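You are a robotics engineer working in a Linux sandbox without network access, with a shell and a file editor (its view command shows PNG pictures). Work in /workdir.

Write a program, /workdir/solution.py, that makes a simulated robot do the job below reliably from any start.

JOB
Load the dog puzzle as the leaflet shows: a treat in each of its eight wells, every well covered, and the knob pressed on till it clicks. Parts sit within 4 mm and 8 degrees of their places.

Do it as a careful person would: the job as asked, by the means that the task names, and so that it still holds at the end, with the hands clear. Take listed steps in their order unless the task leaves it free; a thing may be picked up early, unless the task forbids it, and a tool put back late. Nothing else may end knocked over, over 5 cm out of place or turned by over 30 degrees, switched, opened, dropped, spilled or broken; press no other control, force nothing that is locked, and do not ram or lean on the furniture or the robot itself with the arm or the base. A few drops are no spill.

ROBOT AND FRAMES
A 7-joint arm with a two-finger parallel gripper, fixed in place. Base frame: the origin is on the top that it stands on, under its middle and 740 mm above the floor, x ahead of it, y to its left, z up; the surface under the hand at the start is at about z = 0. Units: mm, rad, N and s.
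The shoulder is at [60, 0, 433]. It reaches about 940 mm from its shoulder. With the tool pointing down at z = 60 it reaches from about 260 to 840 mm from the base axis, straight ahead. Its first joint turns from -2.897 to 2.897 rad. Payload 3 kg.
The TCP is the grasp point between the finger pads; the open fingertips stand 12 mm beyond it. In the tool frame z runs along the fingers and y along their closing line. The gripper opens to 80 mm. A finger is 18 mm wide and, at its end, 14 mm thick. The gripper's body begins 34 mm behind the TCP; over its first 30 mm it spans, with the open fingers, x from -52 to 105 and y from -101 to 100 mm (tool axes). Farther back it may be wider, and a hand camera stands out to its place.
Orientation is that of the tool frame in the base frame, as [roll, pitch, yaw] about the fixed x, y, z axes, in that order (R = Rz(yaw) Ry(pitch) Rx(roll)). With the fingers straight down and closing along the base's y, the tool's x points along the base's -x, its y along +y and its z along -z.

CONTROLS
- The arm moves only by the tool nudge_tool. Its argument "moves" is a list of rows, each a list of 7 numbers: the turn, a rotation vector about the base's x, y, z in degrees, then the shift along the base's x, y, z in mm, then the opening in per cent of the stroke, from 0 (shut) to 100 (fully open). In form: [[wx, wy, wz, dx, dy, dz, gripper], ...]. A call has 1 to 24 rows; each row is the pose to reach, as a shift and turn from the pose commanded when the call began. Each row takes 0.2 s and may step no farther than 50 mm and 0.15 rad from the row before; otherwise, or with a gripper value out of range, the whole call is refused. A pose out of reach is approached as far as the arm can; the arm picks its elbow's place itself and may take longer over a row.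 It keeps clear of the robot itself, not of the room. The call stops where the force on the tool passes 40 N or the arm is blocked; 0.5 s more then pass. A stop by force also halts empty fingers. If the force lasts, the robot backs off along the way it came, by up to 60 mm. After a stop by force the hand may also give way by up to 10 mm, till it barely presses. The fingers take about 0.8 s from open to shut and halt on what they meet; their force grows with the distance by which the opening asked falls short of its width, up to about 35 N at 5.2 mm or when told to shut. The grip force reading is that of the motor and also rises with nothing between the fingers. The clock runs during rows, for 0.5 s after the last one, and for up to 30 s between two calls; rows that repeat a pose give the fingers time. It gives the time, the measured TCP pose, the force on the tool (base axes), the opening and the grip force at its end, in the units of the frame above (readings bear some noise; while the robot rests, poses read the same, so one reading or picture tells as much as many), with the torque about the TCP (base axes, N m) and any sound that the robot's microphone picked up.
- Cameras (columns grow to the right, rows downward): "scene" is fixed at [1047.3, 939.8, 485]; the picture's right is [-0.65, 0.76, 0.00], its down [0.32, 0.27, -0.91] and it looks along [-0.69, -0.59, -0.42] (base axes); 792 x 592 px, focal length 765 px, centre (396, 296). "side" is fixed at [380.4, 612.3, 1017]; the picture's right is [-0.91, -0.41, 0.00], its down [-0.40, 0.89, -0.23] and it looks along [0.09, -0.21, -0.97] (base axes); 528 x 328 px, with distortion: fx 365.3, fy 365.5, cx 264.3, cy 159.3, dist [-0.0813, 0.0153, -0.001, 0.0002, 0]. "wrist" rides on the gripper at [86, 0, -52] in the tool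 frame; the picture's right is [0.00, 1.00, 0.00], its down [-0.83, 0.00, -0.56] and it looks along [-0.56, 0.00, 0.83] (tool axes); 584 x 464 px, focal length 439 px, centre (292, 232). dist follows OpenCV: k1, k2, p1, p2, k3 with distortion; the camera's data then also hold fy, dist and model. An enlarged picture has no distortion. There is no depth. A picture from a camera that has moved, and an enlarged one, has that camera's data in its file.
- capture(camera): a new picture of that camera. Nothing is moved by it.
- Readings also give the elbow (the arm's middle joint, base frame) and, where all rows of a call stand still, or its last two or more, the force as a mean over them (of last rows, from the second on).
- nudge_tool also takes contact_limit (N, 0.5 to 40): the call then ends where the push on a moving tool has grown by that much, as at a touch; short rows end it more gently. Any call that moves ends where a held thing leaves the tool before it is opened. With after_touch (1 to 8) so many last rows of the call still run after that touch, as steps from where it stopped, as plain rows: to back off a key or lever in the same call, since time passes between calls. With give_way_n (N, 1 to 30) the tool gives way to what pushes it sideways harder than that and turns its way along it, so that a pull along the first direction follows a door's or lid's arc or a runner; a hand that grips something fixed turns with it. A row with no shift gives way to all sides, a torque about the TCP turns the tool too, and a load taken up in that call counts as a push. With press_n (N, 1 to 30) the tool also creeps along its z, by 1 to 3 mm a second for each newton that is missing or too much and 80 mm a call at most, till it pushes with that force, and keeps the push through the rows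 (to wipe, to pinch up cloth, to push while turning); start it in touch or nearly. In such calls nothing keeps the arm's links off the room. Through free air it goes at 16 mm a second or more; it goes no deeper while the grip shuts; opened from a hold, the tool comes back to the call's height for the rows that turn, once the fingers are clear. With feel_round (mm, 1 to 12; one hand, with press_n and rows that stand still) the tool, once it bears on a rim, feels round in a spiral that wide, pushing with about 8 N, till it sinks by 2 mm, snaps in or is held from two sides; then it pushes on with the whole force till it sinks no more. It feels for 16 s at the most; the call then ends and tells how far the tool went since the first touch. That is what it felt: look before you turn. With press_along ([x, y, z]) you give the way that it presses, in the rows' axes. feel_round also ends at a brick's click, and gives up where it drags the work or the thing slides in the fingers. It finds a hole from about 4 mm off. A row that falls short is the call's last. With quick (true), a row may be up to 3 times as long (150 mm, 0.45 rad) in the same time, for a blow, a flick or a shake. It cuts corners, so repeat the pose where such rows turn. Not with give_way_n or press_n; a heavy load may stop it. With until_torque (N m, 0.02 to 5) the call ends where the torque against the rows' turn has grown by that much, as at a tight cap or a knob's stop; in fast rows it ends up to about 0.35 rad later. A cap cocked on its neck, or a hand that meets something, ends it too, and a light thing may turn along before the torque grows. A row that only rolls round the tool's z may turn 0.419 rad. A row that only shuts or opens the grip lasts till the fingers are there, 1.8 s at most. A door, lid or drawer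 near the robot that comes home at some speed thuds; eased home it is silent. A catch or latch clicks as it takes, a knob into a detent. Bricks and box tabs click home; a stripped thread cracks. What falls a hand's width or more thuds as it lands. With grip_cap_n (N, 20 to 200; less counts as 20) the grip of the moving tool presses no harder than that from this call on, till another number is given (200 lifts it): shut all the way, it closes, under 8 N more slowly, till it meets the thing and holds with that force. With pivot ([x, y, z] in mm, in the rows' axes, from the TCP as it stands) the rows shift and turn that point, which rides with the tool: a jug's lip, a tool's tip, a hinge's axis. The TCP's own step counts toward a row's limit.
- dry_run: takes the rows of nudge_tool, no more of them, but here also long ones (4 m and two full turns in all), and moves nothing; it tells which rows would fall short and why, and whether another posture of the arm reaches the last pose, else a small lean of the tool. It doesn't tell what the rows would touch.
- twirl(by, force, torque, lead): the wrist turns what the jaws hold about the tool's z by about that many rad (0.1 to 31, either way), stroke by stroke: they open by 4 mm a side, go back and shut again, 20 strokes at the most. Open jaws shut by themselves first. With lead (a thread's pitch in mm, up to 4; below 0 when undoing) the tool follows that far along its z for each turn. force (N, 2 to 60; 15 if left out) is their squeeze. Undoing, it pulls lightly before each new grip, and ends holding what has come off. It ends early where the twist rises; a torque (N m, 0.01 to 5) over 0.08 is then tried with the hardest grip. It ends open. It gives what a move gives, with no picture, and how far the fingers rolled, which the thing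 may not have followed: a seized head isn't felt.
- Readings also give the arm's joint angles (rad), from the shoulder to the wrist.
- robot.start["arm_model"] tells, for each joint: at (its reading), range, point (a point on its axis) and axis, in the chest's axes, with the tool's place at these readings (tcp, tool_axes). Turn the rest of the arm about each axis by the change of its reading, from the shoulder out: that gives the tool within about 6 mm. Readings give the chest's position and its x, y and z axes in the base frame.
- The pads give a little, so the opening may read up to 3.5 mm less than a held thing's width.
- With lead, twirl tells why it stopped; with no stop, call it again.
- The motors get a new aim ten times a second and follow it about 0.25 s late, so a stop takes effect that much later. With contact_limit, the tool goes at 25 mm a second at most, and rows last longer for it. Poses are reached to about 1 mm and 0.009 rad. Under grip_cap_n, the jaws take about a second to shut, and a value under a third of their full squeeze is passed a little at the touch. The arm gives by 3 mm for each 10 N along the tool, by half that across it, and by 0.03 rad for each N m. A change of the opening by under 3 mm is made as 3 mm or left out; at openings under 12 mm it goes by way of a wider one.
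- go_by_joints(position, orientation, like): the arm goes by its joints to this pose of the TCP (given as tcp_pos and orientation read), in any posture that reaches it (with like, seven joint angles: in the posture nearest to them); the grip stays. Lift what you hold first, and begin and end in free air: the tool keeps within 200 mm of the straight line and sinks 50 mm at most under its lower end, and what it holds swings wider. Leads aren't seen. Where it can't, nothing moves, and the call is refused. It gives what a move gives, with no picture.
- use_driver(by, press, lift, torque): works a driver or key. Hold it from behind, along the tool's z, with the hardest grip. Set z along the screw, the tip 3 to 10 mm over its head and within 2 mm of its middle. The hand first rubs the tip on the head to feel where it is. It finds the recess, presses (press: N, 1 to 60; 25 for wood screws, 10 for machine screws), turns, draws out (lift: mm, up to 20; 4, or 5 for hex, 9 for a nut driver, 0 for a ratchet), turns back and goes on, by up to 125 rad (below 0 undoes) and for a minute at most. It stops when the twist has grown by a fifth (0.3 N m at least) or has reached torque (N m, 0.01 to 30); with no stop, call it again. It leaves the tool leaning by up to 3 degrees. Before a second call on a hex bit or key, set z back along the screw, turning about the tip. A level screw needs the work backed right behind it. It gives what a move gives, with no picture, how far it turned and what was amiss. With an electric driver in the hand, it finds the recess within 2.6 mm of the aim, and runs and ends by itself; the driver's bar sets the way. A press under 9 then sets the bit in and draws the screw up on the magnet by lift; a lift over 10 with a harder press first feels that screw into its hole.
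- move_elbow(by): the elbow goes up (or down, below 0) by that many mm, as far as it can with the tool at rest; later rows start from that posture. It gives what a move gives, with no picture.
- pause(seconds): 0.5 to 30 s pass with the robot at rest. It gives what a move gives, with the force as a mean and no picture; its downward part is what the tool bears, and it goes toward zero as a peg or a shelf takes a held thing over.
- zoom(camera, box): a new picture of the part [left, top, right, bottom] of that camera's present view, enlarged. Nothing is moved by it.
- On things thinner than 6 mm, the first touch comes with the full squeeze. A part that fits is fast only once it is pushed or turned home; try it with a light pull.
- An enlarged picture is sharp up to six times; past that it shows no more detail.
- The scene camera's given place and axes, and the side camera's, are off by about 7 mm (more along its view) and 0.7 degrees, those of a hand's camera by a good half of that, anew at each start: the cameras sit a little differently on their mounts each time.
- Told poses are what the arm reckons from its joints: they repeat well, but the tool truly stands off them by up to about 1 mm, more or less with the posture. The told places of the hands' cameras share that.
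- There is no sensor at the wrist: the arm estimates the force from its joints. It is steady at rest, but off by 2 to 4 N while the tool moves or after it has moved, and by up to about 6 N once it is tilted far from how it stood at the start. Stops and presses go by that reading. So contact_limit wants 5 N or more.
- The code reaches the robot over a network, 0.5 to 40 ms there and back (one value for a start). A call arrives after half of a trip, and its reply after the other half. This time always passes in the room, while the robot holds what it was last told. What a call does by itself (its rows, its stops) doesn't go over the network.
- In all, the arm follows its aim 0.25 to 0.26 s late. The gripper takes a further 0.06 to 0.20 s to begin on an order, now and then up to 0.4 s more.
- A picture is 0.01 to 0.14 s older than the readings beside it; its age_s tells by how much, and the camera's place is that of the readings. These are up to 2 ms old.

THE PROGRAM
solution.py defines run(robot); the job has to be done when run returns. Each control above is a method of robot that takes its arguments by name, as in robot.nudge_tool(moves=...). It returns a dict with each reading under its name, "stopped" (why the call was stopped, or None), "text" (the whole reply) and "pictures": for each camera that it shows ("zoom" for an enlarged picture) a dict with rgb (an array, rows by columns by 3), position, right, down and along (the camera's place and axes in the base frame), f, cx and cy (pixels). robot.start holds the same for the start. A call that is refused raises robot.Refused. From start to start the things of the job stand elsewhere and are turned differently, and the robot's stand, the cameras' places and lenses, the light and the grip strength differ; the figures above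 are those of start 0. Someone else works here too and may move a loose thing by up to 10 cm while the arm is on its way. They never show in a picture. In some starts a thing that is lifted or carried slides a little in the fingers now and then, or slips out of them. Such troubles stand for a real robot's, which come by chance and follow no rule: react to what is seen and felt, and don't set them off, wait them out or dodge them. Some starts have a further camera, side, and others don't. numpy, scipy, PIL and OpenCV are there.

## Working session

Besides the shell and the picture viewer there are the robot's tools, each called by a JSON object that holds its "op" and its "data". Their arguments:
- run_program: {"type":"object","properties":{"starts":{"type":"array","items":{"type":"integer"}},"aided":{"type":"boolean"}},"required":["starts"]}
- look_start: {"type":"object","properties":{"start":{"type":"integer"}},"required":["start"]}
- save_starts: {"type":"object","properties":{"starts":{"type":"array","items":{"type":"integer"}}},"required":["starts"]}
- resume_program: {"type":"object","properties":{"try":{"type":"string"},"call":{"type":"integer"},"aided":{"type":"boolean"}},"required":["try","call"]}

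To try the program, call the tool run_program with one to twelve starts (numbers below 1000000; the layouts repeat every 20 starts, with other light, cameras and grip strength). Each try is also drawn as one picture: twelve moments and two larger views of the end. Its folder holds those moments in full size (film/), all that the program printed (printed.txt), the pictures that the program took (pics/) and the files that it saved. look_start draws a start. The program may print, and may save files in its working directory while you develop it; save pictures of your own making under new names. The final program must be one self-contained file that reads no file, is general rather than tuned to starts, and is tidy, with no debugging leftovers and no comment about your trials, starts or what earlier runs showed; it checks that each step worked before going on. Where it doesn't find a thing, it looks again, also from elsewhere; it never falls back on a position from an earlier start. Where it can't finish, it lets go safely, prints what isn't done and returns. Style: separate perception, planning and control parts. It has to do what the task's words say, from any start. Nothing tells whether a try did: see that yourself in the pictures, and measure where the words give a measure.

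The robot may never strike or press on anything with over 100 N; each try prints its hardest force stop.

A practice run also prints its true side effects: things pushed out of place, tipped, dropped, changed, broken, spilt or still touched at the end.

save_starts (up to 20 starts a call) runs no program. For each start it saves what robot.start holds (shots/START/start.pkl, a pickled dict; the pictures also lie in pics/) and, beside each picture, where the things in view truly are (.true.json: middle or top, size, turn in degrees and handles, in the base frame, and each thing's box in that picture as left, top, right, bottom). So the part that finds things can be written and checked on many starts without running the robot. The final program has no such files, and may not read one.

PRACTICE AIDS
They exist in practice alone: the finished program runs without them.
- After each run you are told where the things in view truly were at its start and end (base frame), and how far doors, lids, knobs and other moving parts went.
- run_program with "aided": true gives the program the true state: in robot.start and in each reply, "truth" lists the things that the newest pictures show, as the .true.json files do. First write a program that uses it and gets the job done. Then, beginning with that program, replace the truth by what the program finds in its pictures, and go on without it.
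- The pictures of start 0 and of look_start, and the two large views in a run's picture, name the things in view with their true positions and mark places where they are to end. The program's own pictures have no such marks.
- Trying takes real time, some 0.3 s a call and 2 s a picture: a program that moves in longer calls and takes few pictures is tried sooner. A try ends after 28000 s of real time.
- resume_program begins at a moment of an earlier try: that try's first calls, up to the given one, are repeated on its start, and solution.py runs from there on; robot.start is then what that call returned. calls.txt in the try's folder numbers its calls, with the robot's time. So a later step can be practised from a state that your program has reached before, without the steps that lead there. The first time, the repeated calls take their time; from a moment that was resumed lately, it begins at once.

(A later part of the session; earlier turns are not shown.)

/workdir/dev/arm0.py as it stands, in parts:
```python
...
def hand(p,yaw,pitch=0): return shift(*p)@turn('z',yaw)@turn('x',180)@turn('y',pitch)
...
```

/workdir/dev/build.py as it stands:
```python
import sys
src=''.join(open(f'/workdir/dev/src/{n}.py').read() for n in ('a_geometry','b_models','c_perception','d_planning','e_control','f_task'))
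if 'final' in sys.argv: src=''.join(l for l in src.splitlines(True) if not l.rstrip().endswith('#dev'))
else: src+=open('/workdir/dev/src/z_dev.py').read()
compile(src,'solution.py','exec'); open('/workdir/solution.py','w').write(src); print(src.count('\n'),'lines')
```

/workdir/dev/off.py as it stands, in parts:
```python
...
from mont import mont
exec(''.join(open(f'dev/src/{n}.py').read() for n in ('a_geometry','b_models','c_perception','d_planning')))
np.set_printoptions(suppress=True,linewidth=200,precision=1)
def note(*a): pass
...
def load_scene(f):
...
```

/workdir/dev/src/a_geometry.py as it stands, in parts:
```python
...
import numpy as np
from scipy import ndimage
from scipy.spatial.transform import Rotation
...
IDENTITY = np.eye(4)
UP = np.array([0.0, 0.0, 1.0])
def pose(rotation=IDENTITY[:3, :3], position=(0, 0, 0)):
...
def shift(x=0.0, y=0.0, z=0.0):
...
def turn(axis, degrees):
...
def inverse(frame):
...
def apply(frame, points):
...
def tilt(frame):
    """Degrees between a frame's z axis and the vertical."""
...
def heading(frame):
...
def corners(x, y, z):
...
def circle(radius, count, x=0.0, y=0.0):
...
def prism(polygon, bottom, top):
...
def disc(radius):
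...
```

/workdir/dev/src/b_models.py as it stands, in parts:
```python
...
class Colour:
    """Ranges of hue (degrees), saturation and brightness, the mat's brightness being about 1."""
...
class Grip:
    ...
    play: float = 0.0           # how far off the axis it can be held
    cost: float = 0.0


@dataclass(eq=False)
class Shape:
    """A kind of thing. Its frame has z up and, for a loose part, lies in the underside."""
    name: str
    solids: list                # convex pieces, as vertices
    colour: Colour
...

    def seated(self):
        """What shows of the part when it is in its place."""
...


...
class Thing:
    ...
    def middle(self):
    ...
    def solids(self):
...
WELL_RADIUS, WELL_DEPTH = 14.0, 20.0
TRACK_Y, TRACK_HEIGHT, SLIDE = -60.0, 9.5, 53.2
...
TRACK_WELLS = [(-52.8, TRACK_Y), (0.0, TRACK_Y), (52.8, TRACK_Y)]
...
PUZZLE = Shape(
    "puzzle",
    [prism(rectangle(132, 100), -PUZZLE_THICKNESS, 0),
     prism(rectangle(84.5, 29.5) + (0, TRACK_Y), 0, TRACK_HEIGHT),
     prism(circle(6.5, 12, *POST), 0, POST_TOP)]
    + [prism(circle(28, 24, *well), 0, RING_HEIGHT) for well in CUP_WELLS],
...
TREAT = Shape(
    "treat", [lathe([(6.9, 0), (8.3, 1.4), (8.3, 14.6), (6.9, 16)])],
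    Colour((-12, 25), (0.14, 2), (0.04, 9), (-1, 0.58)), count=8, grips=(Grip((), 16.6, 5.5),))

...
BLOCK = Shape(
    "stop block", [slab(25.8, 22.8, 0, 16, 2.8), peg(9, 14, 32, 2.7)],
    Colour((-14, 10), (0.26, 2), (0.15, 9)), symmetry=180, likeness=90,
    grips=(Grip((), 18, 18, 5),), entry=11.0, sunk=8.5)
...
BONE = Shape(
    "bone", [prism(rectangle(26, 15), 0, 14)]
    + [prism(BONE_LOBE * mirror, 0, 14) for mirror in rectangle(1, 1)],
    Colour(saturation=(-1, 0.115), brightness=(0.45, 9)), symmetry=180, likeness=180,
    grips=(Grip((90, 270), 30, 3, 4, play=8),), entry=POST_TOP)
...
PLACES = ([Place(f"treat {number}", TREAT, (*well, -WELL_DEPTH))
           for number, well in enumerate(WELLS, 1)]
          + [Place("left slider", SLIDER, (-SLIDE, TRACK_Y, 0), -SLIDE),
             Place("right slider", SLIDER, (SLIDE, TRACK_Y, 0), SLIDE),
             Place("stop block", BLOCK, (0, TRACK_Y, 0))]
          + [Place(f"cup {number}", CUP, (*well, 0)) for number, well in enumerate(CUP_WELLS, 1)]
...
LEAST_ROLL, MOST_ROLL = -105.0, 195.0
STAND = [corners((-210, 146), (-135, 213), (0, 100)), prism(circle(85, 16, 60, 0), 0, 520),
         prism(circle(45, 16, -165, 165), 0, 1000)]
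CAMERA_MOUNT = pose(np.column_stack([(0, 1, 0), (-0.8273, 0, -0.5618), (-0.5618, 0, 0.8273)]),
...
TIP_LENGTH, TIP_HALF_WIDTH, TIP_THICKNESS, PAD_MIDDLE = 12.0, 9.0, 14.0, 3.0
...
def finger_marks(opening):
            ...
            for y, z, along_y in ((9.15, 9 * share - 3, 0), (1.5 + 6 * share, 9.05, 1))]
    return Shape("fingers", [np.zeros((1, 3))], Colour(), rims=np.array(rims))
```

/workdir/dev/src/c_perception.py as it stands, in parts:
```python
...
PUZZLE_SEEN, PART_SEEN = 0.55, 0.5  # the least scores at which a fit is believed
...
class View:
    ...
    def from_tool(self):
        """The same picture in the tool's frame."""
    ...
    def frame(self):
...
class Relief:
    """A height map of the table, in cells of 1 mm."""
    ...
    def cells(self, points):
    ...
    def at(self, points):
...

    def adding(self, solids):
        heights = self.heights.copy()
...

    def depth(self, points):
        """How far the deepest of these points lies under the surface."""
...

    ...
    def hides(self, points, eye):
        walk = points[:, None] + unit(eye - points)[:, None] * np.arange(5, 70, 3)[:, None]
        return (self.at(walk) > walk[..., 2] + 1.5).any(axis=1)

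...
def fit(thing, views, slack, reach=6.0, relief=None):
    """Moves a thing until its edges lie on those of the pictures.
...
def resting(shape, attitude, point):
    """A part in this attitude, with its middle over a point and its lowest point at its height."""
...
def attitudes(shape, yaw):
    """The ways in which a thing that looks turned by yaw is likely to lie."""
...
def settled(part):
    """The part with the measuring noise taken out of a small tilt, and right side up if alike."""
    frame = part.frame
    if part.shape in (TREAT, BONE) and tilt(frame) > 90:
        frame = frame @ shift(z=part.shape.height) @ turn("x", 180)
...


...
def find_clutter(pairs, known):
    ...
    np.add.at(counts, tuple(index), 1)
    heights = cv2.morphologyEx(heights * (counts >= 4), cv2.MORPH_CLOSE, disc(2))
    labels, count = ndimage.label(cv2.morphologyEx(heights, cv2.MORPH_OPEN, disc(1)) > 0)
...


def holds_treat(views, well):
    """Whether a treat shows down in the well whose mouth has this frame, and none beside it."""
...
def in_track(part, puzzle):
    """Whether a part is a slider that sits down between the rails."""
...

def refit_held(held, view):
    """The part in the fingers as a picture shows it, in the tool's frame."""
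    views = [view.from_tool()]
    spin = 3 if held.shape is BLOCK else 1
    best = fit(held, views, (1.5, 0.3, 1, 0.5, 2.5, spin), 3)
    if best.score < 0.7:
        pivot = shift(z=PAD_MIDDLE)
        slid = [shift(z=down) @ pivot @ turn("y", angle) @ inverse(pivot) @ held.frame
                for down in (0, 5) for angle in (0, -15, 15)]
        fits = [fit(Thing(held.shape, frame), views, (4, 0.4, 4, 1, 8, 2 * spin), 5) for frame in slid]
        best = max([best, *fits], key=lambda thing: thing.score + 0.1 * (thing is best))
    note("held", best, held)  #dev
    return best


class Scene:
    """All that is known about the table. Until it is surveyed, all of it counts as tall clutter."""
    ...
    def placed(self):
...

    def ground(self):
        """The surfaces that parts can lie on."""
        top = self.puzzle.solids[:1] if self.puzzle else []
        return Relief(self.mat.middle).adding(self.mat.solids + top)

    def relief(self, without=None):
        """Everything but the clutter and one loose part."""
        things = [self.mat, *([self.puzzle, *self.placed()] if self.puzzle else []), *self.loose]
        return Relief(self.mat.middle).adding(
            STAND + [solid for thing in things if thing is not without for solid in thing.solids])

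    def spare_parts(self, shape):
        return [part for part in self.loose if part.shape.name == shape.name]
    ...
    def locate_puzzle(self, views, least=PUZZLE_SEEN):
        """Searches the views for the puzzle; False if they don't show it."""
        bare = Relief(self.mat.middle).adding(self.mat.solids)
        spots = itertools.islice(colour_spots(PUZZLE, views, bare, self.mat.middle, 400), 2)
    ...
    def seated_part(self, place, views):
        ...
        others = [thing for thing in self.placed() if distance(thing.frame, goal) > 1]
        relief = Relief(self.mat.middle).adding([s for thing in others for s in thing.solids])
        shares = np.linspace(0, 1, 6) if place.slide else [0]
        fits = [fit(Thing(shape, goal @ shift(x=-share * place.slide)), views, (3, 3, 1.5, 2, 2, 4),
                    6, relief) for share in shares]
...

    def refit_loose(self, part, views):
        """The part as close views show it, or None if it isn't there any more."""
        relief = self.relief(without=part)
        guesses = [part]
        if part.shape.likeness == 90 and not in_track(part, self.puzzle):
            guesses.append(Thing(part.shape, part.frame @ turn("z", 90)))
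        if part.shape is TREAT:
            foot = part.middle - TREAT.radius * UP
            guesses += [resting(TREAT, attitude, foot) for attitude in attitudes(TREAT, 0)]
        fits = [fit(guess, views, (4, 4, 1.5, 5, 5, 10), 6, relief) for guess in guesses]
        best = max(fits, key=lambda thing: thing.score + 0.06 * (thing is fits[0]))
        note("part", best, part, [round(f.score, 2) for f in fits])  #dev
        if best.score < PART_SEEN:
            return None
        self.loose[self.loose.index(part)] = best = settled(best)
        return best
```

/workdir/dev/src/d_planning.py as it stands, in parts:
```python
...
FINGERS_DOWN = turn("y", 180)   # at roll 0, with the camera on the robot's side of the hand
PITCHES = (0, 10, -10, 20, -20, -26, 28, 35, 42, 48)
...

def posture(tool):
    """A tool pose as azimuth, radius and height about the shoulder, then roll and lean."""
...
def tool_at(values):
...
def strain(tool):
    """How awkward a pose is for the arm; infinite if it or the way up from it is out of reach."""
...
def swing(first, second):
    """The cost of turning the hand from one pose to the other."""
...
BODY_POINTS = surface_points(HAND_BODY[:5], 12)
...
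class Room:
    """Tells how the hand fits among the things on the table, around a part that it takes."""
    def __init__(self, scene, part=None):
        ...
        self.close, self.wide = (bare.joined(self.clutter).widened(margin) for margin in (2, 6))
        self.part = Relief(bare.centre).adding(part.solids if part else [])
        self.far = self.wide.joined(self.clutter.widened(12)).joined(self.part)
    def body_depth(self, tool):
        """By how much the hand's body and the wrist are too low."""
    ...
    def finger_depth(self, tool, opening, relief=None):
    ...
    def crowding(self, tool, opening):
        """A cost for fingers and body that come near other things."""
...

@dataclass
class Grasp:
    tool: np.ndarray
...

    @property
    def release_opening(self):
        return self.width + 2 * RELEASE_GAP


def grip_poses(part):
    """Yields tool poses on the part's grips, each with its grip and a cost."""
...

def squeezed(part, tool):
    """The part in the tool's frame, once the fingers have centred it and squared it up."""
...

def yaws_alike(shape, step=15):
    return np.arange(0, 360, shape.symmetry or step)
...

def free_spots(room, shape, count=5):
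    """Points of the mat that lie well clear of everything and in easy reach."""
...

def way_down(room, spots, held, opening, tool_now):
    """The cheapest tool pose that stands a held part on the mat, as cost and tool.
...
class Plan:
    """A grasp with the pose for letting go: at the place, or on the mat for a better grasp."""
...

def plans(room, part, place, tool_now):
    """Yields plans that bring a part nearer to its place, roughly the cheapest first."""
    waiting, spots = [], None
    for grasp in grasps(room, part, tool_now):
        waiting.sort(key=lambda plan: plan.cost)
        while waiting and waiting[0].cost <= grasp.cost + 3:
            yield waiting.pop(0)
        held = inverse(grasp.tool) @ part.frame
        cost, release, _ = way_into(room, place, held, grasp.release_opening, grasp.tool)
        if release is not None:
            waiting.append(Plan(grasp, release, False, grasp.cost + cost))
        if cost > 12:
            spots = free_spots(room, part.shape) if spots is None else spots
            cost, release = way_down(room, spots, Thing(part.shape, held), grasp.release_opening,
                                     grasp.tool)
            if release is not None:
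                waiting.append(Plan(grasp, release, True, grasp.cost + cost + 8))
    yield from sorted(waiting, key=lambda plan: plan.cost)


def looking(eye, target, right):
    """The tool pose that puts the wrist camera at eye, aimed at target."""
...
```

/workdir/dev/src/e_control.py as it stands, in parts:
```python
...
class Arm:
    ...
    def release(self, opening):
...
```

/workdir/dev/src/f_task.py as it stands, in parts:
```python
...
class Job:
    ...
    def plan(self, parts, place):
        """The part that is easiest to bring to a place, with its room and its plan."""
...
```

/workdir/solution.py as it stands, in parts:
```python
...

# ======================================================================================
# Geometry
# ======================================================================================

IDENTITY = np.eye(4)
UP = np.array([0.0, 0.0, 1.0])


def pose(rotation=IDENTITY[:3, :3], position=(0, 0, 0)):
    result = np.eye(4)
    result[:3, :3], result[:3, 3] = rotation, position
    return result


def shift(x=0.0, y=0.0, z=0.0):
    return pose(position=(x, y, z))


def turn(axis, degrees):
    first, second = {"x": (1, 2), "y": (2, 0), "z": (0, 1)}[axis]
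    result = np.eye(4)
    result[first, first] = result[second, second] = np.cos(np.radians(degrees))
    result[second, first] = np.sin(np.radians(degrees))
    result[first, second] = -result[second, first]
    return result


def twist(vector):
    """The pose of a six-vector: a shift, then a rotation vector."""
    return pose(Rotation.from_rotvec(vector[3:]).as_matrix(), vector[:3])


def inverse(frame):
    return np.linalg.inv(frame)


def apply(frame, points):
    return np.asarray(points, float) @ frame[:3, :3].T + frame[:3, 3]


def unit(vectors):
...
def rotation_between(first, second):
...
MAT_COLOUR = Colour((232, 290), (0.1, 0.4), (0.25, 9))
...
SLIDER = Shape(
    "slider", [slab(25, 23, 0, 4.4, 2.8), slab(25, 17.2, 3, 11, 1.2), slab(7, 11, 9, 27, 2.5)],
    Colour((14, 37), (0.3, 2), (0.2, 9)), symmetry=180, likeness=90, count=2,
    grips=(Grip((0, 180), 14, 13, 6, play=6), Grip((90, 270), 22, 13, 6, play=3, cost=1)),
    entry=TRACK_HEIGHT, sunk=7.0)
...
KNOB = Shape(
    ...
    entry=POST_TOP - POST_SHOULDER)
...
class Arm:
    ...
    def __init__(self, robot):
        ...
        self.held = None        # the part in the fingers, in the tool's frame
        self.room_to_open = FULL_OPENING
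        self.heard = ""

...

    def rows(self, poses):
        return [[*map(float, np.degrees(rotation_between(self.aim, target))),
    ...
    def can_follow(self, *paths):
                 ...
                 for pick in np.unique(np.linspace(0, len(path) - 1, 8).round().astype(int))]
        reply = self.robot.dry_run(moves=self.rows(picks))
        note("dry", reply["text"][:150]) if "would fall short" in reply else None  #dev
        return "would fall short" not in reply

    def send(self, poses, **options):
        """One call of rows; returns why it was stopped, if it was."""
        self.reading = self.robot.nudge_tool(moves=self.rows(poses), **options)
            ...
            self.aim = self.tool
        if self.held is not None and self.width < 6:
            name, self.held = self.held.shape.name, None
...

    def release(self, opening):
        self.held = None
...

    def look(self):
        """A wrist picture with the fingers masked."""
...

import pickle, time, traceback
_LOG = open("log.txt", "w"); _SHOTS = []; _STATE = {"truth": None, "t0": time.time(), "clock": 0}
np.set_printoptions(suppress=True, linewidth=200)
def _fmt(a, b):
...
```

```bash
cd /workdir && cp -r dev/src dev/src_v1 && python3 - <<'E'
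import re
def sub(path, old, new, count=1):
    s=open(path).read(); assert s.count(old)>=1, (path, old[:60]); open(path,'w').write(s.replace(old,new) if count==0 else s.replace(old,new,count))
def block(path, start, end, new):
    s=open(path).read(); i=s.index(start); j=s.index(end,i+1) if end else len(s); open(path,'w').write(s[:i]+new+s[j:])
A,B,C,D,E_,F=[f'dev/src/{n}.py' for n in ('a_geometry','b_models','c_perception','d_planning','e_control','f_task')]
sub(A,"from scipy import ndimage","from scipy import interpolate, ndimage")
# ---- models
sub(B,"Colour((-12, 25), (0.14, 2), (0.04, 9), (-1, 0.58))","Colour((-45, 26), (0.14, 2), (0.02, 9), (-1, 0.58))")
sub(B,'''    def seated(self):''','''    @property
    def reversible(self):
        """Whether it is the same upside down."""
        return self.name in ("treat", "bone")

    def seated(self):''')
sub(B,'''STAND = [corners((-210, 146), (-135, 213), (0, 100)), prism(circle(85, 16, 60, 0), 0, 520),
         prism(circle(45, 16, -165, 165), 0, 1000)]''','''STAND = Thing(Shape("stand", [corners((-210, 146), (-135, 213), (0, 100)),
                              prism(circle(85, 16, 60, 0), 0, 520),
                              prism(circle(45, 16, -165, 165), 0, 1000)], Colour()), IDENTITY)''')
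sub(B,'''    return Shape("fingers", [np.zeros((1, 3))], Colour(), rims=np.array(rims))''','''    return Shape("fingers", [np.zeros((1, 3))], Colour(), rims=np.array(rims))''')
# ---- perception
block(C,"    def adding(self, solids):","    def depth(self, points):",'''    def adding(self, things):
        heights = self.heights.copy()
        for thing in things:
            normal = thing.frame[:3, 2] if tilt(thing.frame) < 20 else UP
            for solid in thing.solids:
                outline = cv2.convexHull(self.cells(solid))
                x, y, width, depth = cv2.boundingRect(outline)
                inside = cv2.fillConvexPoly(np.zeros((depth, width), np.uint8), outline - (x, y), 1)
                rows, columns = np.ogrid[y:y + depth, x:x + width]
                top = ((solid @ normal).max() - normal[0] * (columns + self.origin[0])
                       - normal[1] * (rows + self.origin[1])) / normal[2]
                window = heights[y:y + depth, x:x + width]
                window[:] = np.maximum(window, inside * top)
        return Relief(self.centre, heights)

''')
sub(C,"np.arange(5, 70, 3)[:, None]","np.arange(5, 90, 3)[:, None]")
sub(C,'''    if part.shape in (TREAT, BONE) and tilt(frame) > 90:''','''    if part.shape.reversible and tilt(frame) > 90:''')
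block(C,"    heights = cv2.morphologyEx(heights * (counts >= 4)","def holds_treat",'''    heights *= counts >= 4
    closed = cv2.morphologyEx(heights, cv2.MORPH_CLOSE, disc(2))
    labels, _ = ndimage.label(cv2.morphologyEx(closed, cv2.MORPH_OPEN, disc(1)) > 0)
    smooth, clutter = cv2.medianBlur(closed, 3), np.zeros_like(heights)
    for label in np.flatnonzero(np.bincount(labels.ravel()) * cell ** 2 > 50 ** 2)[1:]:
        measured = (labels == label) & (heights > 0) & (smooth > 0)
        surface = interpolate.griddata(np.argwhere(measured), smooth[measured],
                                       tuple(np.indices(heights.shape)), fill_value=0)
        solid = cv2.morphologyEx((surface > 0).astype(np.uint8), cv2.MORPH_OPEN, disc(4))
        if solid.sum() * cell ** 2 > 65 ** 2:
            clutter = np.maximum(clutter, surface * solid)
    return Relief(known.centre, np.kron(clutter, np.ones((cell, cell))).astype(np.float32))


''')
block(C,"def refit_held(held, view):","class Scene:",'''def refit_held(held, view):
    """The part in the fingers as a picture shows it, in the tool's frame."""
    views = [view.from_tool()]
    spin = 3 if held.shape is BLOCK else 1
    steady = fit(held, views, (1.5, 0.3, 0.7, 0.2, 0.4, spin), 3)
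    pivot = shift(z=PAD_MIDDLE)
    slid = [shift(z=down) @ pivot @ turn("y", angle) @ inverse(pivot) @ held.frame
            for down in (0, 5) for angle in (0, -15, 15)]
    fits = [fit(Thing(held.shape, frame), views, (4, 0.4, 4, 1, 8, 2 * spin), 5) for frame in slid]
    best = max([steady, *fits], key=lambda thing: thing.score + 0.1 * (thing is steady))
    note("held", best, held, round(steady.score, 2), round(max(f.score for f in fits), 2), "SLID" * (best is not steady))  #dev
    return best


''')
block(C,"    def ground(self):","    def spare_parts(self, shape):",'''    def ground(self):
        """The surfaces that parts can lie on."""
        slab = Thing(replace(PUZZLE, solids=PUZZLE.solids[:1]), self.puzzle.frame)
        return Relief(self.mat.middle).adding([self.mat, slab])

    def relief(self, without=None):
        """Everything but the clutter and one loose part."""
        things = [STAND, self.mat, *([self.puzzle, *self.placed()] if self.puzzle else [])]
        return Relief(self.mat.middle).adding(
            things + [part for part in self.loose if part is not without])

''')
sub(C,"Relief(self.mat.middle).adding(self.mat.solids)","Relief(self.mat.middle).adding([self.mat])")
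sub(C,"Relief(self.mat.middle).adding([s for thing in others for s in thing.solids])","Relief(self.mat.middle).adding(others)")
sub(C,"views, (3, 3, 1.5, 2, 2, 4),","views, (3, 3, 0.4, 2, 2, 4),")
block(C,"    def refit_loose(self, part, views):",None,'''    def refit_loose(self, part, views):
        """The part as close views show it, or None if it isn't there any more."""
        relief, shape = self.relief(without=part), part.shape
        foot = np.append(part.middle[:2], self.ground().at(part.middle))
        level, free = [], [part]
        if not in_track(part, self.puzzle):
            level = [resting(shape, attitude, foot)
                     for attitude in attitudes(shape, heading(part.frame))]
            free += [Thing(shape, part.frame @ turn("z", 90))] * (shape.likeness == 90)
        level = [fit(guess, views, (4, 4, 0.6, 0.4, 0.4, 15), 6, relief) for guess in level]
        free = [fit(guess, views, (4, 4, 1.5, 5, 5, 10), 6, relief) for guess in free]
        best = max(level + free, key=lambda thing: thing.score + 0.07 * (thing in level))
        note("part", best, part, [round(f.score, 2) for f in level], [round(f.score, 2) for f in free])  #dev
        if best.score < PART_SEEN:
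            return None
        self.loose[self.loose.index(part)] = best = settled(best)
        return best


''')
# ---- planning
sub(D,"adding(part.solids if part else [])","adding([part] if part else [])")
block(D,"def grip_poses(part):","def squeezed(part, tool):",'''def is_lying(part):
    return tilt(part.frame) > 50


def standing_grips(part):
    """Yields tool poses on the grips of a part that stands, each with its grip and a cost."""
    for grip in part.shape.grips:
        closings = ([(angle + skew, abs(skew) / 2) for angle in grip.headings for skew in (0, -18, 18)]
                    or [(angle - heading(part.frame), 0) for angle in range(0, 360, 15)])
        for (angle, cost), pitch, aside in itertools.product(closings, PITCHES,
                                                             {0, grip.play, -grip.play}):
            height = grip.height + 1.5 * abs(np.sin(np.radians(2 * pitch)))
            tool = part.frame @ turn("z", angle - 90) @ shift(aside, 0, height) @ pitched(pitch)
            yield tool, grip, grip.cost + cost + abs(aside) / 2


def lying_grips(part):
    """The same for a part on its side: across its axis or, if it is stubby, by its two ends."""
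    shape, axis = part.shape, part.frame[:3, 2]
    bearing = np.degrees(np.arctan2(axis[1], axis[0]))
    grip, stubby = replace(shape.grips[0], spare=5), shape.height < 20
    spots = shape.middle[2] + np.array([-5, 0, 5]) if stubby else [grip.height]
    for side, pitch, along in itertools.product((0, 180), range(-26, 53, 6), spots):
        centre = shift(*apply(part.frame, along * UP))
        yield centre @ turn("z", bearing + side) @ pitched(pitch), grip, 0
    for side, pitch, aside in itertools.product((90, 270), PITCHES, (0, -4, 4) * stubby):
        tool = shift(*part.middle) @ turn("z", bearing + side) @ shift(aside) @ pitched(pitch)
        yield tool, replace(grip, width=shape.height), abs(aside) / 2


def grasps(room, part, tool_now):
    """The grasps on a part that the hand has room for, cheapest first."""
    found = []
    for tool, grip, cost in (lying_grips if is_lying(part) else standing_grips)(part):
        cost += strain(tool)
        if np.isinf(cost):
            continue
        for gap in (9, 5):
            opening = grip.width + 2 * gap
            rise = max(0, room.finger_depth(tool, opening), room.finger_depth(tool, grip.width))
            raised = shift(z=rise) @ tool
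            if (rise <= grip.spare and room.body_depth(raised) <= 0
                    and room.part.depth(apply(raised, BODY_POINTS)) < -2):
                cost += rise / 3 + (9 - gap) / 2 + room.crowding(raised, opening)
                found.append(Grasp(raised, grip.width, opening, cost + swing(tool_now, tool)))
                break
    return sorted(found, key=lambda grasp: grasp.cost)


''')
sub(D,'''def posture(tool):''','''def pitched(pitch):
    """The tool, fingers down, with the middle of its pads at the origin and its camera raised."""
    return FINGERS_DOWN @ turn("y", pitch) @ shift(z=-PAD_MIDDLE)


def posture(tool):''')
sub(B,'''    cost: float = 0.0

''','''    cost: float = 0.0

    @property
    def height(self):
        """Where the middle of the pads then is."""
        return self.floor + TIP_LENGTH - PAD_MIDDLE

''')
block(D,"def yaws_alike(shape","def free_spots(",'''def ways_into(room, place, held, opening, tool_now):
    """The costs and tool poses that put a held part down into its place, cheapest first."""
    found, goal = [], place.frame(room.scene.puzzle)
    for yaw in np.arange(0, 360, place.shape.symmetry or 15):
        stops = [goal @ shift(x=-slide) @ turn("z", yaw) @ inverse(held.frame)
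                 for slide in dict.fromkeys((place.slide, 0))]
        tool, cost = stops[0], max(map(strain, stops))
        if np.isinf(cost):
            continue
        rise = max(max(room.finger_depth(stop, opening), room.body_depth(stop)) for stop in stops)
        if place.shape is TREAT:        # the fingers can't follow it into the well
            tool, fall = shift(z=rise) @ tool, rise - WELL_DEPTH + 5
            cost += fall / 2 if fall < TRACK_HEIGHT + 10 else np.inf
        else:
            cost += 4 * max(rise - 0.5, 0) if rise < 2 else np.inf
        if np.isfinite(cost):
            found.append((cost + swing(tool_now, tool) + room.crowding(tool, opening) / 2, tool))
    return sorted(found, key=lambda way: way[0])


''')
block(D,"def way_down(room","@dataclass\nclass Plan",'''def put_down_pitches(held):
    """The hand's pitches at which a held part can be let go on a flat top, with their costs.

    A part that can't be turned quite upright is let go tilted, to rock onto its underside.
    Failing that, it is laid on its side, for a better grasp.
    """
    found = []
    for pitch in range(-28, 53, 2):
        part = Thing(held.shape, pitched(pitch) @ held.frame)
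        lean = tilt(part.frame)
        lean = min(lean, 180 - lean) if held.shape.reversible else lean
        ground = np.vstack(part.solids)[:, 2].min()
        if apply(pitched(pitch), BODY_POINTS)[:, 2].min() > ground + 4:
            if lean < 32:
                found.append((lean / 3 + abs(pitch) / 8, pitch))
            elif abs(lean - 90) < 3:
                found.append((24 + abs(pitch) / 8, pitch))
    return sorted(found)


def ways_down(room, spots, held, opening, tool_now):
    """Yields costs and tool poses that put a held part on the mat, roughly the cheapest first."""
    for (cost, pitch), spot in itertools.product(put_down_pitches(held), spots):
        attitude = pose((pitched(pitch) @ held.frame)[:3, :3])
        tools = [resting(held.shape, turn("z", yaw) @ attitude, spot).frame @ inverse(held.frame)
                 for yaw in range(0, 360, 20)]
        efforts = [strain(tool) + swing(tool_now, tool) - abs(pitch) / 8 for tool in tools]
        for index in np.argsort(efforts)[:np.isfinite(efforts).sum()]:
            rise = max(0, room.finger_depth(tools[index], opening))
            tool = shift(z=rise) @ tools[index]
            if rise < 4 and room.body_depth(tool) <= 0:
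                yield cost + efforts[index] + rise, tool


''')
block(D,"def plans(room, part","def looking(",'''def plans(room, part, place, tool_now):
    """Yields plans that bring a part nearer to its place, roughly the cheapest first."""
    waiting, spots = [], free_spots(room, part.shape)
    least = 6 if place.position[:2] in TRACK_WELLS and place.shape is TREAT else 2
    for grasp in grasps(room, part, tool_now):
        waiting.sort(key=lambda plan: plan.cost)
        while waiting and waiting[0].cost <= grasp.cost + least + 1:
            yield waiting.pop(0)
        hold = Thing(part.shape, inverse(grasp.tool) @ part.frame), grasp.release_opening, grasp.tool
        direct = [] if is_lying(part) else ways_into(room, place, *hold)[:2]
        waiting += [Plan(grasp, tool, False, grasp.cost + cost) for cost, tool in direct]
        if not direct or direct[0][0] > 12:
            for cost, tool in itertools.islice(ways_down(room, spots, *hold), 1):
                waiting.append(Plan(grasp, tool, True, grasp.cost + cost + 12))
    yield from sorted(waiting, key=lambda plan: plan.cost)


''')
E
python3 - <<'E'
import os; os.chdir('/workdir')
exec(open('dev/off.py').read())
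now=tool_at((30,500,150,0,0,0))
for s in (20,23,24,31,32):
    sc=load_scene(f'runs/012_start{s}/scene1.pkl')
    sc.loose=[p for p in sc.loose if p.shape is not TREAT or tilt(p.frame)>50]
    for part in [p for p in sc.loose if tilt(p.frame)>50]:
        t=time.time(); room=Room(sc,part)
        for k,p in enumerate(itertools.islice(plans(room,part,PLACES[7],now),2)):
            held=inverse(p.grasp.tool)@part.frame
            print(s,'%.1f %.1f'%(p.grasp.cost,p.cost),posture(p.grasp.tool).round(),posture(p.release).round(),'lean %.0f'%tilt(p.release@held),Thing(TREAT,held).middle,p.grasp.width,'%.1fs'%(time.time()-t))
E
```

```text
Traceback (most recent call last):
  File "<stdin>", line 9, in <module>
  File "<string>", line 1252, in plans
  File "<string>", line 1145, in grasps
  File "<string>", line 1137, in lying_grips
TypeError: can't multiply sequence by non-int of type 'numpy.bool'
```

```bash
cd /workdir && sed -i 's/PITCHES, (0, -4, 4) \* stubby):/PITCHES, (0, -4, 4) if stubby else ()):/' dev/src/d_planning.py && cat > dev/t_flip.py <<'E'
exec(open('dev/off.py').read())
now=tool_at((30,500,150,0,0,0))
for s in (20,23,24,31,32):
    sc=load_scene(f'runs/012_start{s}/scene1.pkl')
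    sc.loose=[p for p in sc.loose if p.shape is not TREAT or tilt(p.frame)>50]
    for part in [p for p in sc.loose if tilt(p.frame)>50]:
        t=time.time(); room=Room(sc,part)
        for k,p in enumerate(itertools.islice(plans(room,part,PLACES[7],now),2)):
            held=inverse(p.grasp.tool)@part.frame
            print(s,'%.1f %.1f'%(p.grasp.cost,p.cost),posture(p.grasp.tool).round(),posture(p.release).round(),'lean %.0f'%tilt(p.release@held),Thing(TREAT,held).middle,p.grasp.width,'%.1fs'%(time.time()-t))
E
python3 dev/t_flip.py
```

```text
20 4.7 34.8 [ 24. 691.  15. -18.  -6. -19.] [ 27. 618.  26. -67.  48.  21.] lean 160 [-3.3 -0.   8.4] 16.6 1.7s
20 7.1 34.9 [ 24. 691.  15. -18.  -8. -25.] [ 62. 582.  25.  38. -32.  41.] lean 166 [-2.7  0.   8.9] 16.6 1.7s
23 4.8 36.2 [ 20. 724.  15. -21.  -7. -19.] [ 13. 615.  23. -53.  38.  29.] lean 156 [1.4 0.  6.8] 16.6 1.2s
23 4.9 36.3 [ 20. 719.  15. -21.  -7. -19.] [ 13. 614.  26. -53.  42.  31.] lean 160 [-3.3  0.   8.6] 16.6 1.2s
24 10.6 37.9 [ 13. 487.  15.  78. -21.   5.] [ 24. 599.  23. 156.  11.  26.] lean 27 [-0.9 -0.   5.3] 16.6 0.7s
24 10.1 40.6 [  13.  487.   17. -102.   -8.    2.] [ 28. 620.  23. -68.  46.  19.] lean 19 [ 0.5 -0.   6.8] 16.6 0.7s
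31 10.7 38.1 [ 11. 560.  15.  78. -33.   7.] [ 18. 573.  23.  22.  10. -26.] lean 151 [-2.2  0.   6.2] 16.6 1.8s
31 9.3 40.0 [  11.  560.   15. -102.  -20.    4.] [ 18. 582.  23. -38.  30.  38.] lean 157 [ 1.3 -0.   6.5] 16.6 1.8s
32 10.6 35.8 [ 18. 712.  15. 161. -13. -38.] [ 21. 648.  27. 159.  10.  26.] lean 156 [ 1.2 -0.   9.4] 16.6 1.4s
32 8.9 36.1 [ 18. 712.  15. 161. -11. -32.] [ 21. 647.  27. 159.  10.  26.] lean 150 [1.9 0.  9.2] 16.6 1.4s
32 4.2 40.2 [ 14. 622.  14.  77.   2.  -0.] [ 21. 644.  22.  79.   0.  -0.] lean 88 [-4.9 -0.   5.9] 16.6 1.3s
32 13.7 40.5 [ 15. 624.  15.  76. -33.   8.] [ 21. 640.  23.  19.   9. -27.] lean 152 [-2.3 -0.   6.3] 16.6 1.3s
```

```bash
cd /workdir && cat > dev/ed.py <<'E'
def sub(path, old, new):
    s=open(path).read(); assert s.count(old)==1, (path, s.count(old), old[:60]); open(path,'w').write(s.replace(old,new))
def block(path, start, end, new):
    s=open(path).read(); assert s.count(start)==1,(path,start,s.count(start)); i=s.index(start); j=s.index(end,i+1) if end else len(s); open(path,'w').write(s[:i]+new+s[j:])
A,B,C,D,E_,F,Z=[f'/workdir/dev/src/{n}.py' for n in ('a_geometry','b_models','c_perception','d_planning','e_control','f_task','z_dev')]
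E
python3 - <<'E'
exec(open('/workdir/dev/ed.py').read())
block(D,"def squeezed(part, tool):","def ways_into(",'''def squeezed(part, tool):
    """The part in the tool's frame, once the fingers have centred it and squared it up."""
    frame = inverse(tool) @ part.frame
    if part.shape.grips[0].headings:
        closing = heading(inverse(frame) @ turn("z", 90))
        frame = frame @ turn("z", (closing + 45) % 90 - 45)
    return Thing(part.shape, shift(y=-apply(frame, part.shape.middle)[1]) @ frame)


''')
sub(D,"found.append((lean / 3 + abs(pitch) / 8, pitch))","found.append((lean / 2.5 + abs(pitch) / 8, pitch))")
sub(D,"found.append((24 + abs(pitch) / 8, pitch))","found.append((27 + abs(pitch) / 8, pitch))")
# ---- control
sub(E_,'''        self.room_to_open = FULL_OPENING
''','''        self.held_width = 0.0
''')
sub(E_,'''        if self.held is not None and self.width < 6:''','''        if self.held is not None and self.width < self.held_width - 6:''')
block(E_,"    def release(self, opening):","    def look(self):",'''    def release(self):
        self.held = None
        self.grip(release_opening(self.held_width))

    def untwist(self):
        """Brings the elbow back over the line from shoulder to wrist, where it has drifted off."""
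        if abs(self.reading["joint angles"][2]) > 0.3:
            before = self.reading["joint angles"]  #dev
            self.reading = self.robot.move_elbow(by=150)
            note("elbow", np.round(before, 2), np.round(self.reading["joint angles"], 2), self.reading["stopped"], (self.tool - self.aim)[:3, 3].round(1))  #dev
        if abs(self.reading["joint angles"][2]) > 0.9 and self.aim[2, 3] > 330:
            azimuth, _, _, roll, *_ = np.radians(posture(self.aim))
            self.reading = self.robot.go_by_joints(
                position=self.reading["tcp_pos"], orientation=self.reading["orientation"],
                like=[float(azimuth), 0, 0, 2, 0, 1.5, float(-roll)])
            self.aim = self.tool
            note("joints", np.round(self.reading["joint angles"], 2), self.reading["stopped"])  #dev

''')
block(D,"@dataclass\nclass Grasp:","def is_lying",'''@dataclass
class Grasp:
    tool: np.ndarray
    width: float
    opening: float
    cost: float


def release_opening(width):
    return width + 2 * RELEASE_GAP


''')
sub(D,'''        hold = Thing(part.shape, inverse(grasp.tool) @ part.frame), grasp.release_opening, grasp.tool
''','''        held = Thing(part.shape, inverse(grasp.tool) @ part.frame)
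        hold = held, release_opening(grasp.width), grasp.tool
''')
open(F,'w').write('''# ======================================================================================
# The job
# ======================================================================================

class GiveUp(Exception):
    """The job can't be finished."""


class Job:
    TRIES = 9                   # for each place

    def __init__(self, robot):
        self.robot = robot
        self.arm = Arm(robot)
        self.scene = None
        self.calibrated = False
        self.clicked = False

    # ---- Getting about and looking ----

    def go(self, goal, room=None):
        arm = self.arm
        way = (goal - arm.aim)[:3, 3]
        if np.hypot(*way[:2]) < 6 and np.linalg.norm(rotation_between(arm.aim, goal)) < 0.07:
            arm.move([goal], 25)
            return
        up, across, down = (room or Room(self.scene)).route(arm.aim, goal, arm.opening, arm.held)
        arm.move(up, 25)
        arm.move(across)
        arm.untwist()
        arm.move(down, 25)

    def can_reach(self, room, *tools):
        """Whether the arm can go to these poses, one after the other."""
        legs = []
        for start, goal in zip([self.arm.aim, *tools], tools):
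            _, across, _ = room.route(start, above(goal, 60), self.arm.opening)
            legs.append(across + [goal])
        return self.arm.can_follow(*legs)

    def first_in_reach(self, room, ways):
        return next((tool for _, tool in itertools.islice(ways, 30) if self.can_reach(room, tool)),
                    None)

    def rise(self, height):
        self.arm.move(rising(self.arm.aim, shift(z=height) @ self.arm.aim), 25)

    def look_from(self, tools):
        views, room = [], Room(self.scene)
        for tool in tools:
            self.go(tool, room)
            views.append(self.past_held(self.arm.look()))
        return views

    def past_held(self, view):
        held = self.arm.held
        solids = Thing(held.shape, view.tool @ held.frame).solids if held else []
        return view.behind(view.fingers + solids)

    def find_table(self):
        """Finds the mat roughly, in the fixed camera's picture or else by looking round."""
        camera = Camera()
        views = [View(self.robot.start["pictures"]["scene"], camera)]
        balance_colours(camera, views)
        ahead = SHOULDER * (1, 1, 0) + (350, 0, 0)
        mat = find_mat(views, ahead, 900)
        if mat is None or np.ptp(mat.shape.vertices[:, 1]) < 250:
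            self.scene = Scene(Thing(Shape("mat", [np.zeros((1, 3))], MAT_COLOUR), shift(*ahead)))
            views = self.look_from([overview_poses(tool_at((azimuth, 500, 0, 0, 0, 0))[:3, 3])[0]
                                    for azimuth in range(90, -91, -30)])
            balance_colours(self.arm.camera, views)
            mat = find_mat(views, ahead, 900)
        if mat is None:
            raise GiveUp("the mat was not found")
        self.scene = Scene(mat)

    def survey(self, widely=False):
        """Looks over the whole table and finds everything anew."""
        arm, scene = self.arm, self.scene
        arm.opening = 66
        targets = list(survey_targets(scene.mat, 170, 140))
        if widely:
            targets += list(survey_targets(scene.mat, 330, 250)[::-1])
        pairs = [self.look_from(overview_poses(target, (-35, 35))) for target in targets]
        views = [view for pair in pairs for view in pair]
        if not self.calibrated:
            balance_colours(arm.camera, views)
        scene.loose = []
        if not scene.locate_puzzle(views, PUZZLE_SEEN if self.calibrated else 0.3):
            raise Mishap("the puzzle was not found")
        close = self.look_from(puzzle_poses(scene.puzzle))
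        if not self.calibrated:
            scene.puzzle = calibrate(arm.camera, scene.puzzle, views + close)
            note("calibrated", scene.puzzle, None, arm.camera.correction[:3, 3].round(1))  #dev
            self.calibrated = True
        elif not scene.follow_puzzle(close):
            raise Mishap("the puzzle has moved")
        scene.mat = find_mat(views, scene.mat.middle, 500) or scene.mat
        views = [aligned(view.behind(view.fingers), scene.puzzle) for view in views + close]
        scene.check_places(views[-2:])
        scene.find_loose(views)
        scene.clutter = find_clutter(pairs, scene.relief())
        note_scene(scene)  #dev

    # ---- Taking a part ----

    def plan(self, parts, place):
        """The part that is easiest to bring to a place, with its room and its plan."""
        options = []
        for part in parts:
            room = Room(self.scene, part)
            ways = plans(room, part, place, self.arm.aim)
            first = next(ways, None)
            if first:
                options.append((first.cost, part, room, itertools.chain([first], ways)))
                if first.grasp.cost < 3 and not first.staged:
                    break
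        for _, part, room, ways in sorted(options, key=lambda option: option[0]):
            for plan in itertools.islice(ways, 60):
                if self.can_reach(room, plan.grasp.tool, plan.release):
                    note("plan", place.name, part.middle.round(), "cost %.1f/%.1f" % (plan.grasp.cost, plan.cost), "staged" * plan.staged, posture(plan.grasp.tool).round(), posture(plan.release).round(), plan.grasp.opening)  #dev
                    return part, room, plan
        raise Mishap(f"no way was found to take a {place.shape.name}")

    def take(self, place):
        """Looks closely at a part for this place and grasps it; returns the plan."""
        arm, scene = self.arm, self.scene
        parts = scene.spare_parts(place.shape)
        if not parts:
            raise Mishap(f"no {place.shape.name} was found")
        part, room, plan = self.plan([part for part in parts if in_track(part, scene.puzzle)] or parts,
                                     place)
        views = []
        for height in (LOOK_HEIGHT, 24):
            arm.opening = plan.grasp.opening
            self.go(above(plan.grasp.tool, height), room)
            views.append(arm.look())
            part = scene.refit_loose(part, views)
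            if part is None:
                raise Mishap(f"the {place.shape.name} has moved")
            part, room, plan = self.plan([part], place)
        grasp = plan.grasp
        arm.opening = grasp.opening
        self.go(above(grasp.tool, 24), room)
        arm.grip(grasp.opening)
        if arm.feel(grasp.tool, step=4, limit=8):
            raise Mishap("the fingers met something")
        arm.grip(0, force=20 if place.shape is TREAT else 200)
        if not -4 < arm.width - grasp.width < 2.5:
            arm.grip(grasp.opening)
            raise Mishap(f"the {place.shape.name} was missed")
        scene.loose.remove(part)
        arm.held, arm.held_width = squeezed(part, arm.tool), grasp.width
        return plan

    # ---- Putting it down ----

    def hold(self):
        """What the planners need to know of the hand."""
        return self.arm.held, release_opening(self.arm.held_width), self.arm.aim

    def held_part(self):
        return Thing(self.arm.held.shape, self.arm.tool @ self.arm.held.frame)

    def check_hold(self):
        """Looks at the part in the fingers; returns the picture with that part masked."""
        view = self.arm.look()
        seen = refit_held(self.arm.held, view)
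        if seen.score > 0.4:
            self.arm.held = seen
        return self.past_held(view)

    def let_go(self):
        self.arm.release()
        self.rise(LOOK_HEIGHT)

    def set_down(self):
        """Puts the held part on a free spot of the mat."""
        arm, scene, room = self.arm, self.scene, Room(self.scene)
        spots = free_spots(room, arm.held.shape)
        for height in (40, 10):
            tool = self.first_in_reach(room, ways_down(room, spots, *self.hold()))
            if tool is None:
                raise Mishap("there is no room to put a part down")
            self.go(above(tool, height), room)
            if height > 10:
                self.check_hold()
        arm.feel(shift(z=0.3) @ tool)
        part = self.held_part()
        note("put down", part, None, posture(tool).round())  #dev
        self.let_go()
        scene.loose.insert(0, part)
        if scene.refit_loose(part, [arm.look()]) is None:
            raise Mishap("a part did not stay where it was put")

    def aim_at(self, place):
        """The tool pose that has the held part lowered into its place."""
        room = Room(self.scene)
        tool = self.first_in_reach(room, ways_into(room, place, *self.hold()))
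        if tool is None:
            raise Mishap(f"the {place.name} can't be put in as it is held")
        return tool

    def line_up(self, place):
        """Brings the held part over its place and looks at both."""
        scene = self.scene
        for _ in range(2):
            self.go(above(self.aim_at(place), 60))
            view = self.check_hold()
            if scene.follow_puzzle([view]):
                return view
            if not scene.locate_puzzle(self.look_from(puzzle_poses(scene.puzzle))):
                break
        raise Mishap("the puzzle has moved")

    def insert(self, place):
        """Lowers the held part into its place, trying a little aside where it catches."""
        arm, shape = self.arm, place.shape
        enough = {TREAT: 6, SLIDER: 1.6, KNOB: 4.5}.get(shape, shape.entry - 4)
        for aside in ((0, 0), (0, 0), (1.3, 0), (-1.3, 0), (0, 1.3), (0, -1.3)):
            high_view = self.line_up(place)
            self.go(above(self.aim_at(place), shape.entry + 6))
            self.scene.follow_puzzle([high_view, self.check_hold()])
            tool = shift(*aside) @ self.aim_at(place)
            self.go(above(tool, shape.entry + 5))
            arm.heard = ""
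            arm.feel(shift(z=0 if shape is TREAT else -2.5) @ tool)
            note("gap", (arm.tool - tool)[:3, 3].round(1))  #dev
            if arm.tool[2, 3] - tool[2, 3] < enough:
                return
            arm.move([shift(z=shape.entry + 6) @ tool], 10)
        raise Mishap(f"the {place.name} would not go in")

    def slide(self, place):
        """Draws the held slider along the track, a hair past its stop."""
        arm, puzzle = self.arm, self.scene.puzzle
        local = inverse(puzzle.frame) @ self.held_part().frame
        way = place.position[0] + 0.6 * np.sign(place.slide) - local[0, 3]
        start = pose(arm.aim[:3, :3], arm.tool[:3, 3] + 0.6 * UP)
        arm.move([start])
        arm.feel(shift(*way * puzzle.frame[:3, 0]) @ start, step=4, limit=10)

    def press_home(self, most_force):
        """Pushes down in small steps until the knob clicks."""
        arm, start = self.arm, self.arm.aim
        for depth in np.arange(1.5, 26, 1.5):
            if arm.has_heard_click or arm.reading["force"][2] > most_force:
                break
            if arm.send([shift(z=-depth) @ start] * 3):
                break
        self.clicked = self.clicked or arm.has_heard_click
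        arm.follow([shift(z=arm.tool[2, 3] - arm.aim[2, 3]) @ arm.aim], 5)

    def press_with_tips(self, place):
        """Presses the knob, which sits on its pin, with the shut fingers."""
        arm = self.arm
        top = apply(place.frame(self.scene.puzzle), (0, 0, KNOB.height + TIP_LENGTH))
        tool = tool_at((*posture(shift(*top))[:3], 45, 0, 0))
        self.go(above(tool, 30))
        arm.grip(0)
        arm.heard = ""
        arm.feel(shift(z=-2) @ tool)
        self.press_home(45)
        self.rise(LOOK_HEIGHT)

    def fill(self, place):
        """One go at a place. It may only bring the part into a better position."""
        arm, scene = self.arm, self.scene
        plan = self.take(place)
        if in_track(self.held_part(), scene.puzzle):
            self.slide(place)
        elif plan.staged:
            self.set_down()
            return
        else:
            self.insert(place)
            if place.slide:
                self.slide(place)
            if place.shape is KNOB:
                self.press_home(32)
        part = self.held_part()
        self.let_go()
        view = arm.look()
        covered = view.behind(view.blockers + ([] if place.shape is TREAT else part.solids))
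        if not (scene.follow_puzzle([covered]) and scene.is_filled(place, [view])):
            if place.shape is not TREAT:
                scene.loose.append(part)
            raise Mishap(f"the {place.name} does not sit right")
        scene.filled.add(place)

    # ---- The whole ----

    def recover(self, widely):
        """Gets the hand free and clear, then surveys the table."""
        if self.arm.held is not None:
            self.set_down()
        if self.arm.aim[2, 3] < 150:
            self.rise(LOOK_HEIGHT)
        self.survey(widely)

    def to_do(self):
        return [place for place in PLACES
                if place not in self.scene.filled or place.shape is KNOB and not self.clicked]

    def advance(self, place):
        """One go at the next place, and a look at the whole puzzle after the last."""
        scene = self.scene
        if place in scene.filled:
            self.press_with_tips(place)
        else:
            self.fill(place)
        if not self.to_do():
            views = self.look_from(puzzle_poses(scene.puzzle))
            scene.follow_puzzle(views)
            scene.check_places(views)
            if self.to_do():
                raise Mishap(f"the {self.to_do()[0].name} does not sit right")

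    def load(self):
        self.find_table()
        tries, mishaps, surveyed = dict.fromkeys(PLACES, 0), 0, False
        while self.to_do():
            place = self.to_do()[0]
            tries[place] += 1
            if tries[place] > self.TRIES:
                raise GiveUp(f"the {place.name} failed too often")
            try:
                if not surveyed:
                    self.recover(widely=mishaps > 1)
                    surveyed = True
                for place in self.to_do()[:1]:
                    self.advance(place)
                mishaps = 0
            except Mishap as mishap:
                print(f"Looking again: {mishap}.")
                note("MISHAP", mishap)  #dev
                mishaps, surveyed = mishaps + 1, False

    def retire(self):
        """Leaves the hand empty and clear of the table."""
        arm = self.arm
        try:
            if arm.held is not None:
                self.set_down()
        except Mishap:
            if arm.held is not None:
                arm.feel(shift(z=-arm.aim[2, 3]) @ arm.aim, step=4)
                arm.release()
        arm.follow(rising(arm.aim, shift(z=max(200 - arm.aim[2, 3], 0)) @ arm.aim), 25)


def run(robot):
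    job = Job(robot)
    try:
        job.load()
    except (GiveUp, robot.Refused) as problem:
        print(f"Stopping: {problem}.")
    job.retire()
    undone = job.to_do() if job.scene else PLACES
    print("Not done: " + ", ".join(place.name for place in undone) if undone
          else "The puzzle is loaded.")
''')
sub(E_,'''    def rows(self, poses):''','''    @property
    def has_heard_click(self):
        return "snap" in self.heard or "click" in self.heard

    def rows(self, poses):''')
sub(E_,'''        reply = self.robot.dry_run(moves=self.rows(picks))
''','''        try:
            reply = self.robot.dry_run(moves=self.rows(picks))
        except self.robot.Refused:
            note("dry refused")  #dev
            return False
''')
sub(Z,"import pickle","\n\nimport pickle")
E
grep -ho "} [a-z]\+ \| [a-z]\+ $" runs/01[12]*/log.txt | sort | uniq -c | sort -rn | head -5; python3 dev/build.py; python3 -m pyflakes solution.py 2>&1 | head
```

```text
      1  snap 
1818 lines
python3.13: No module named pyflakes
```

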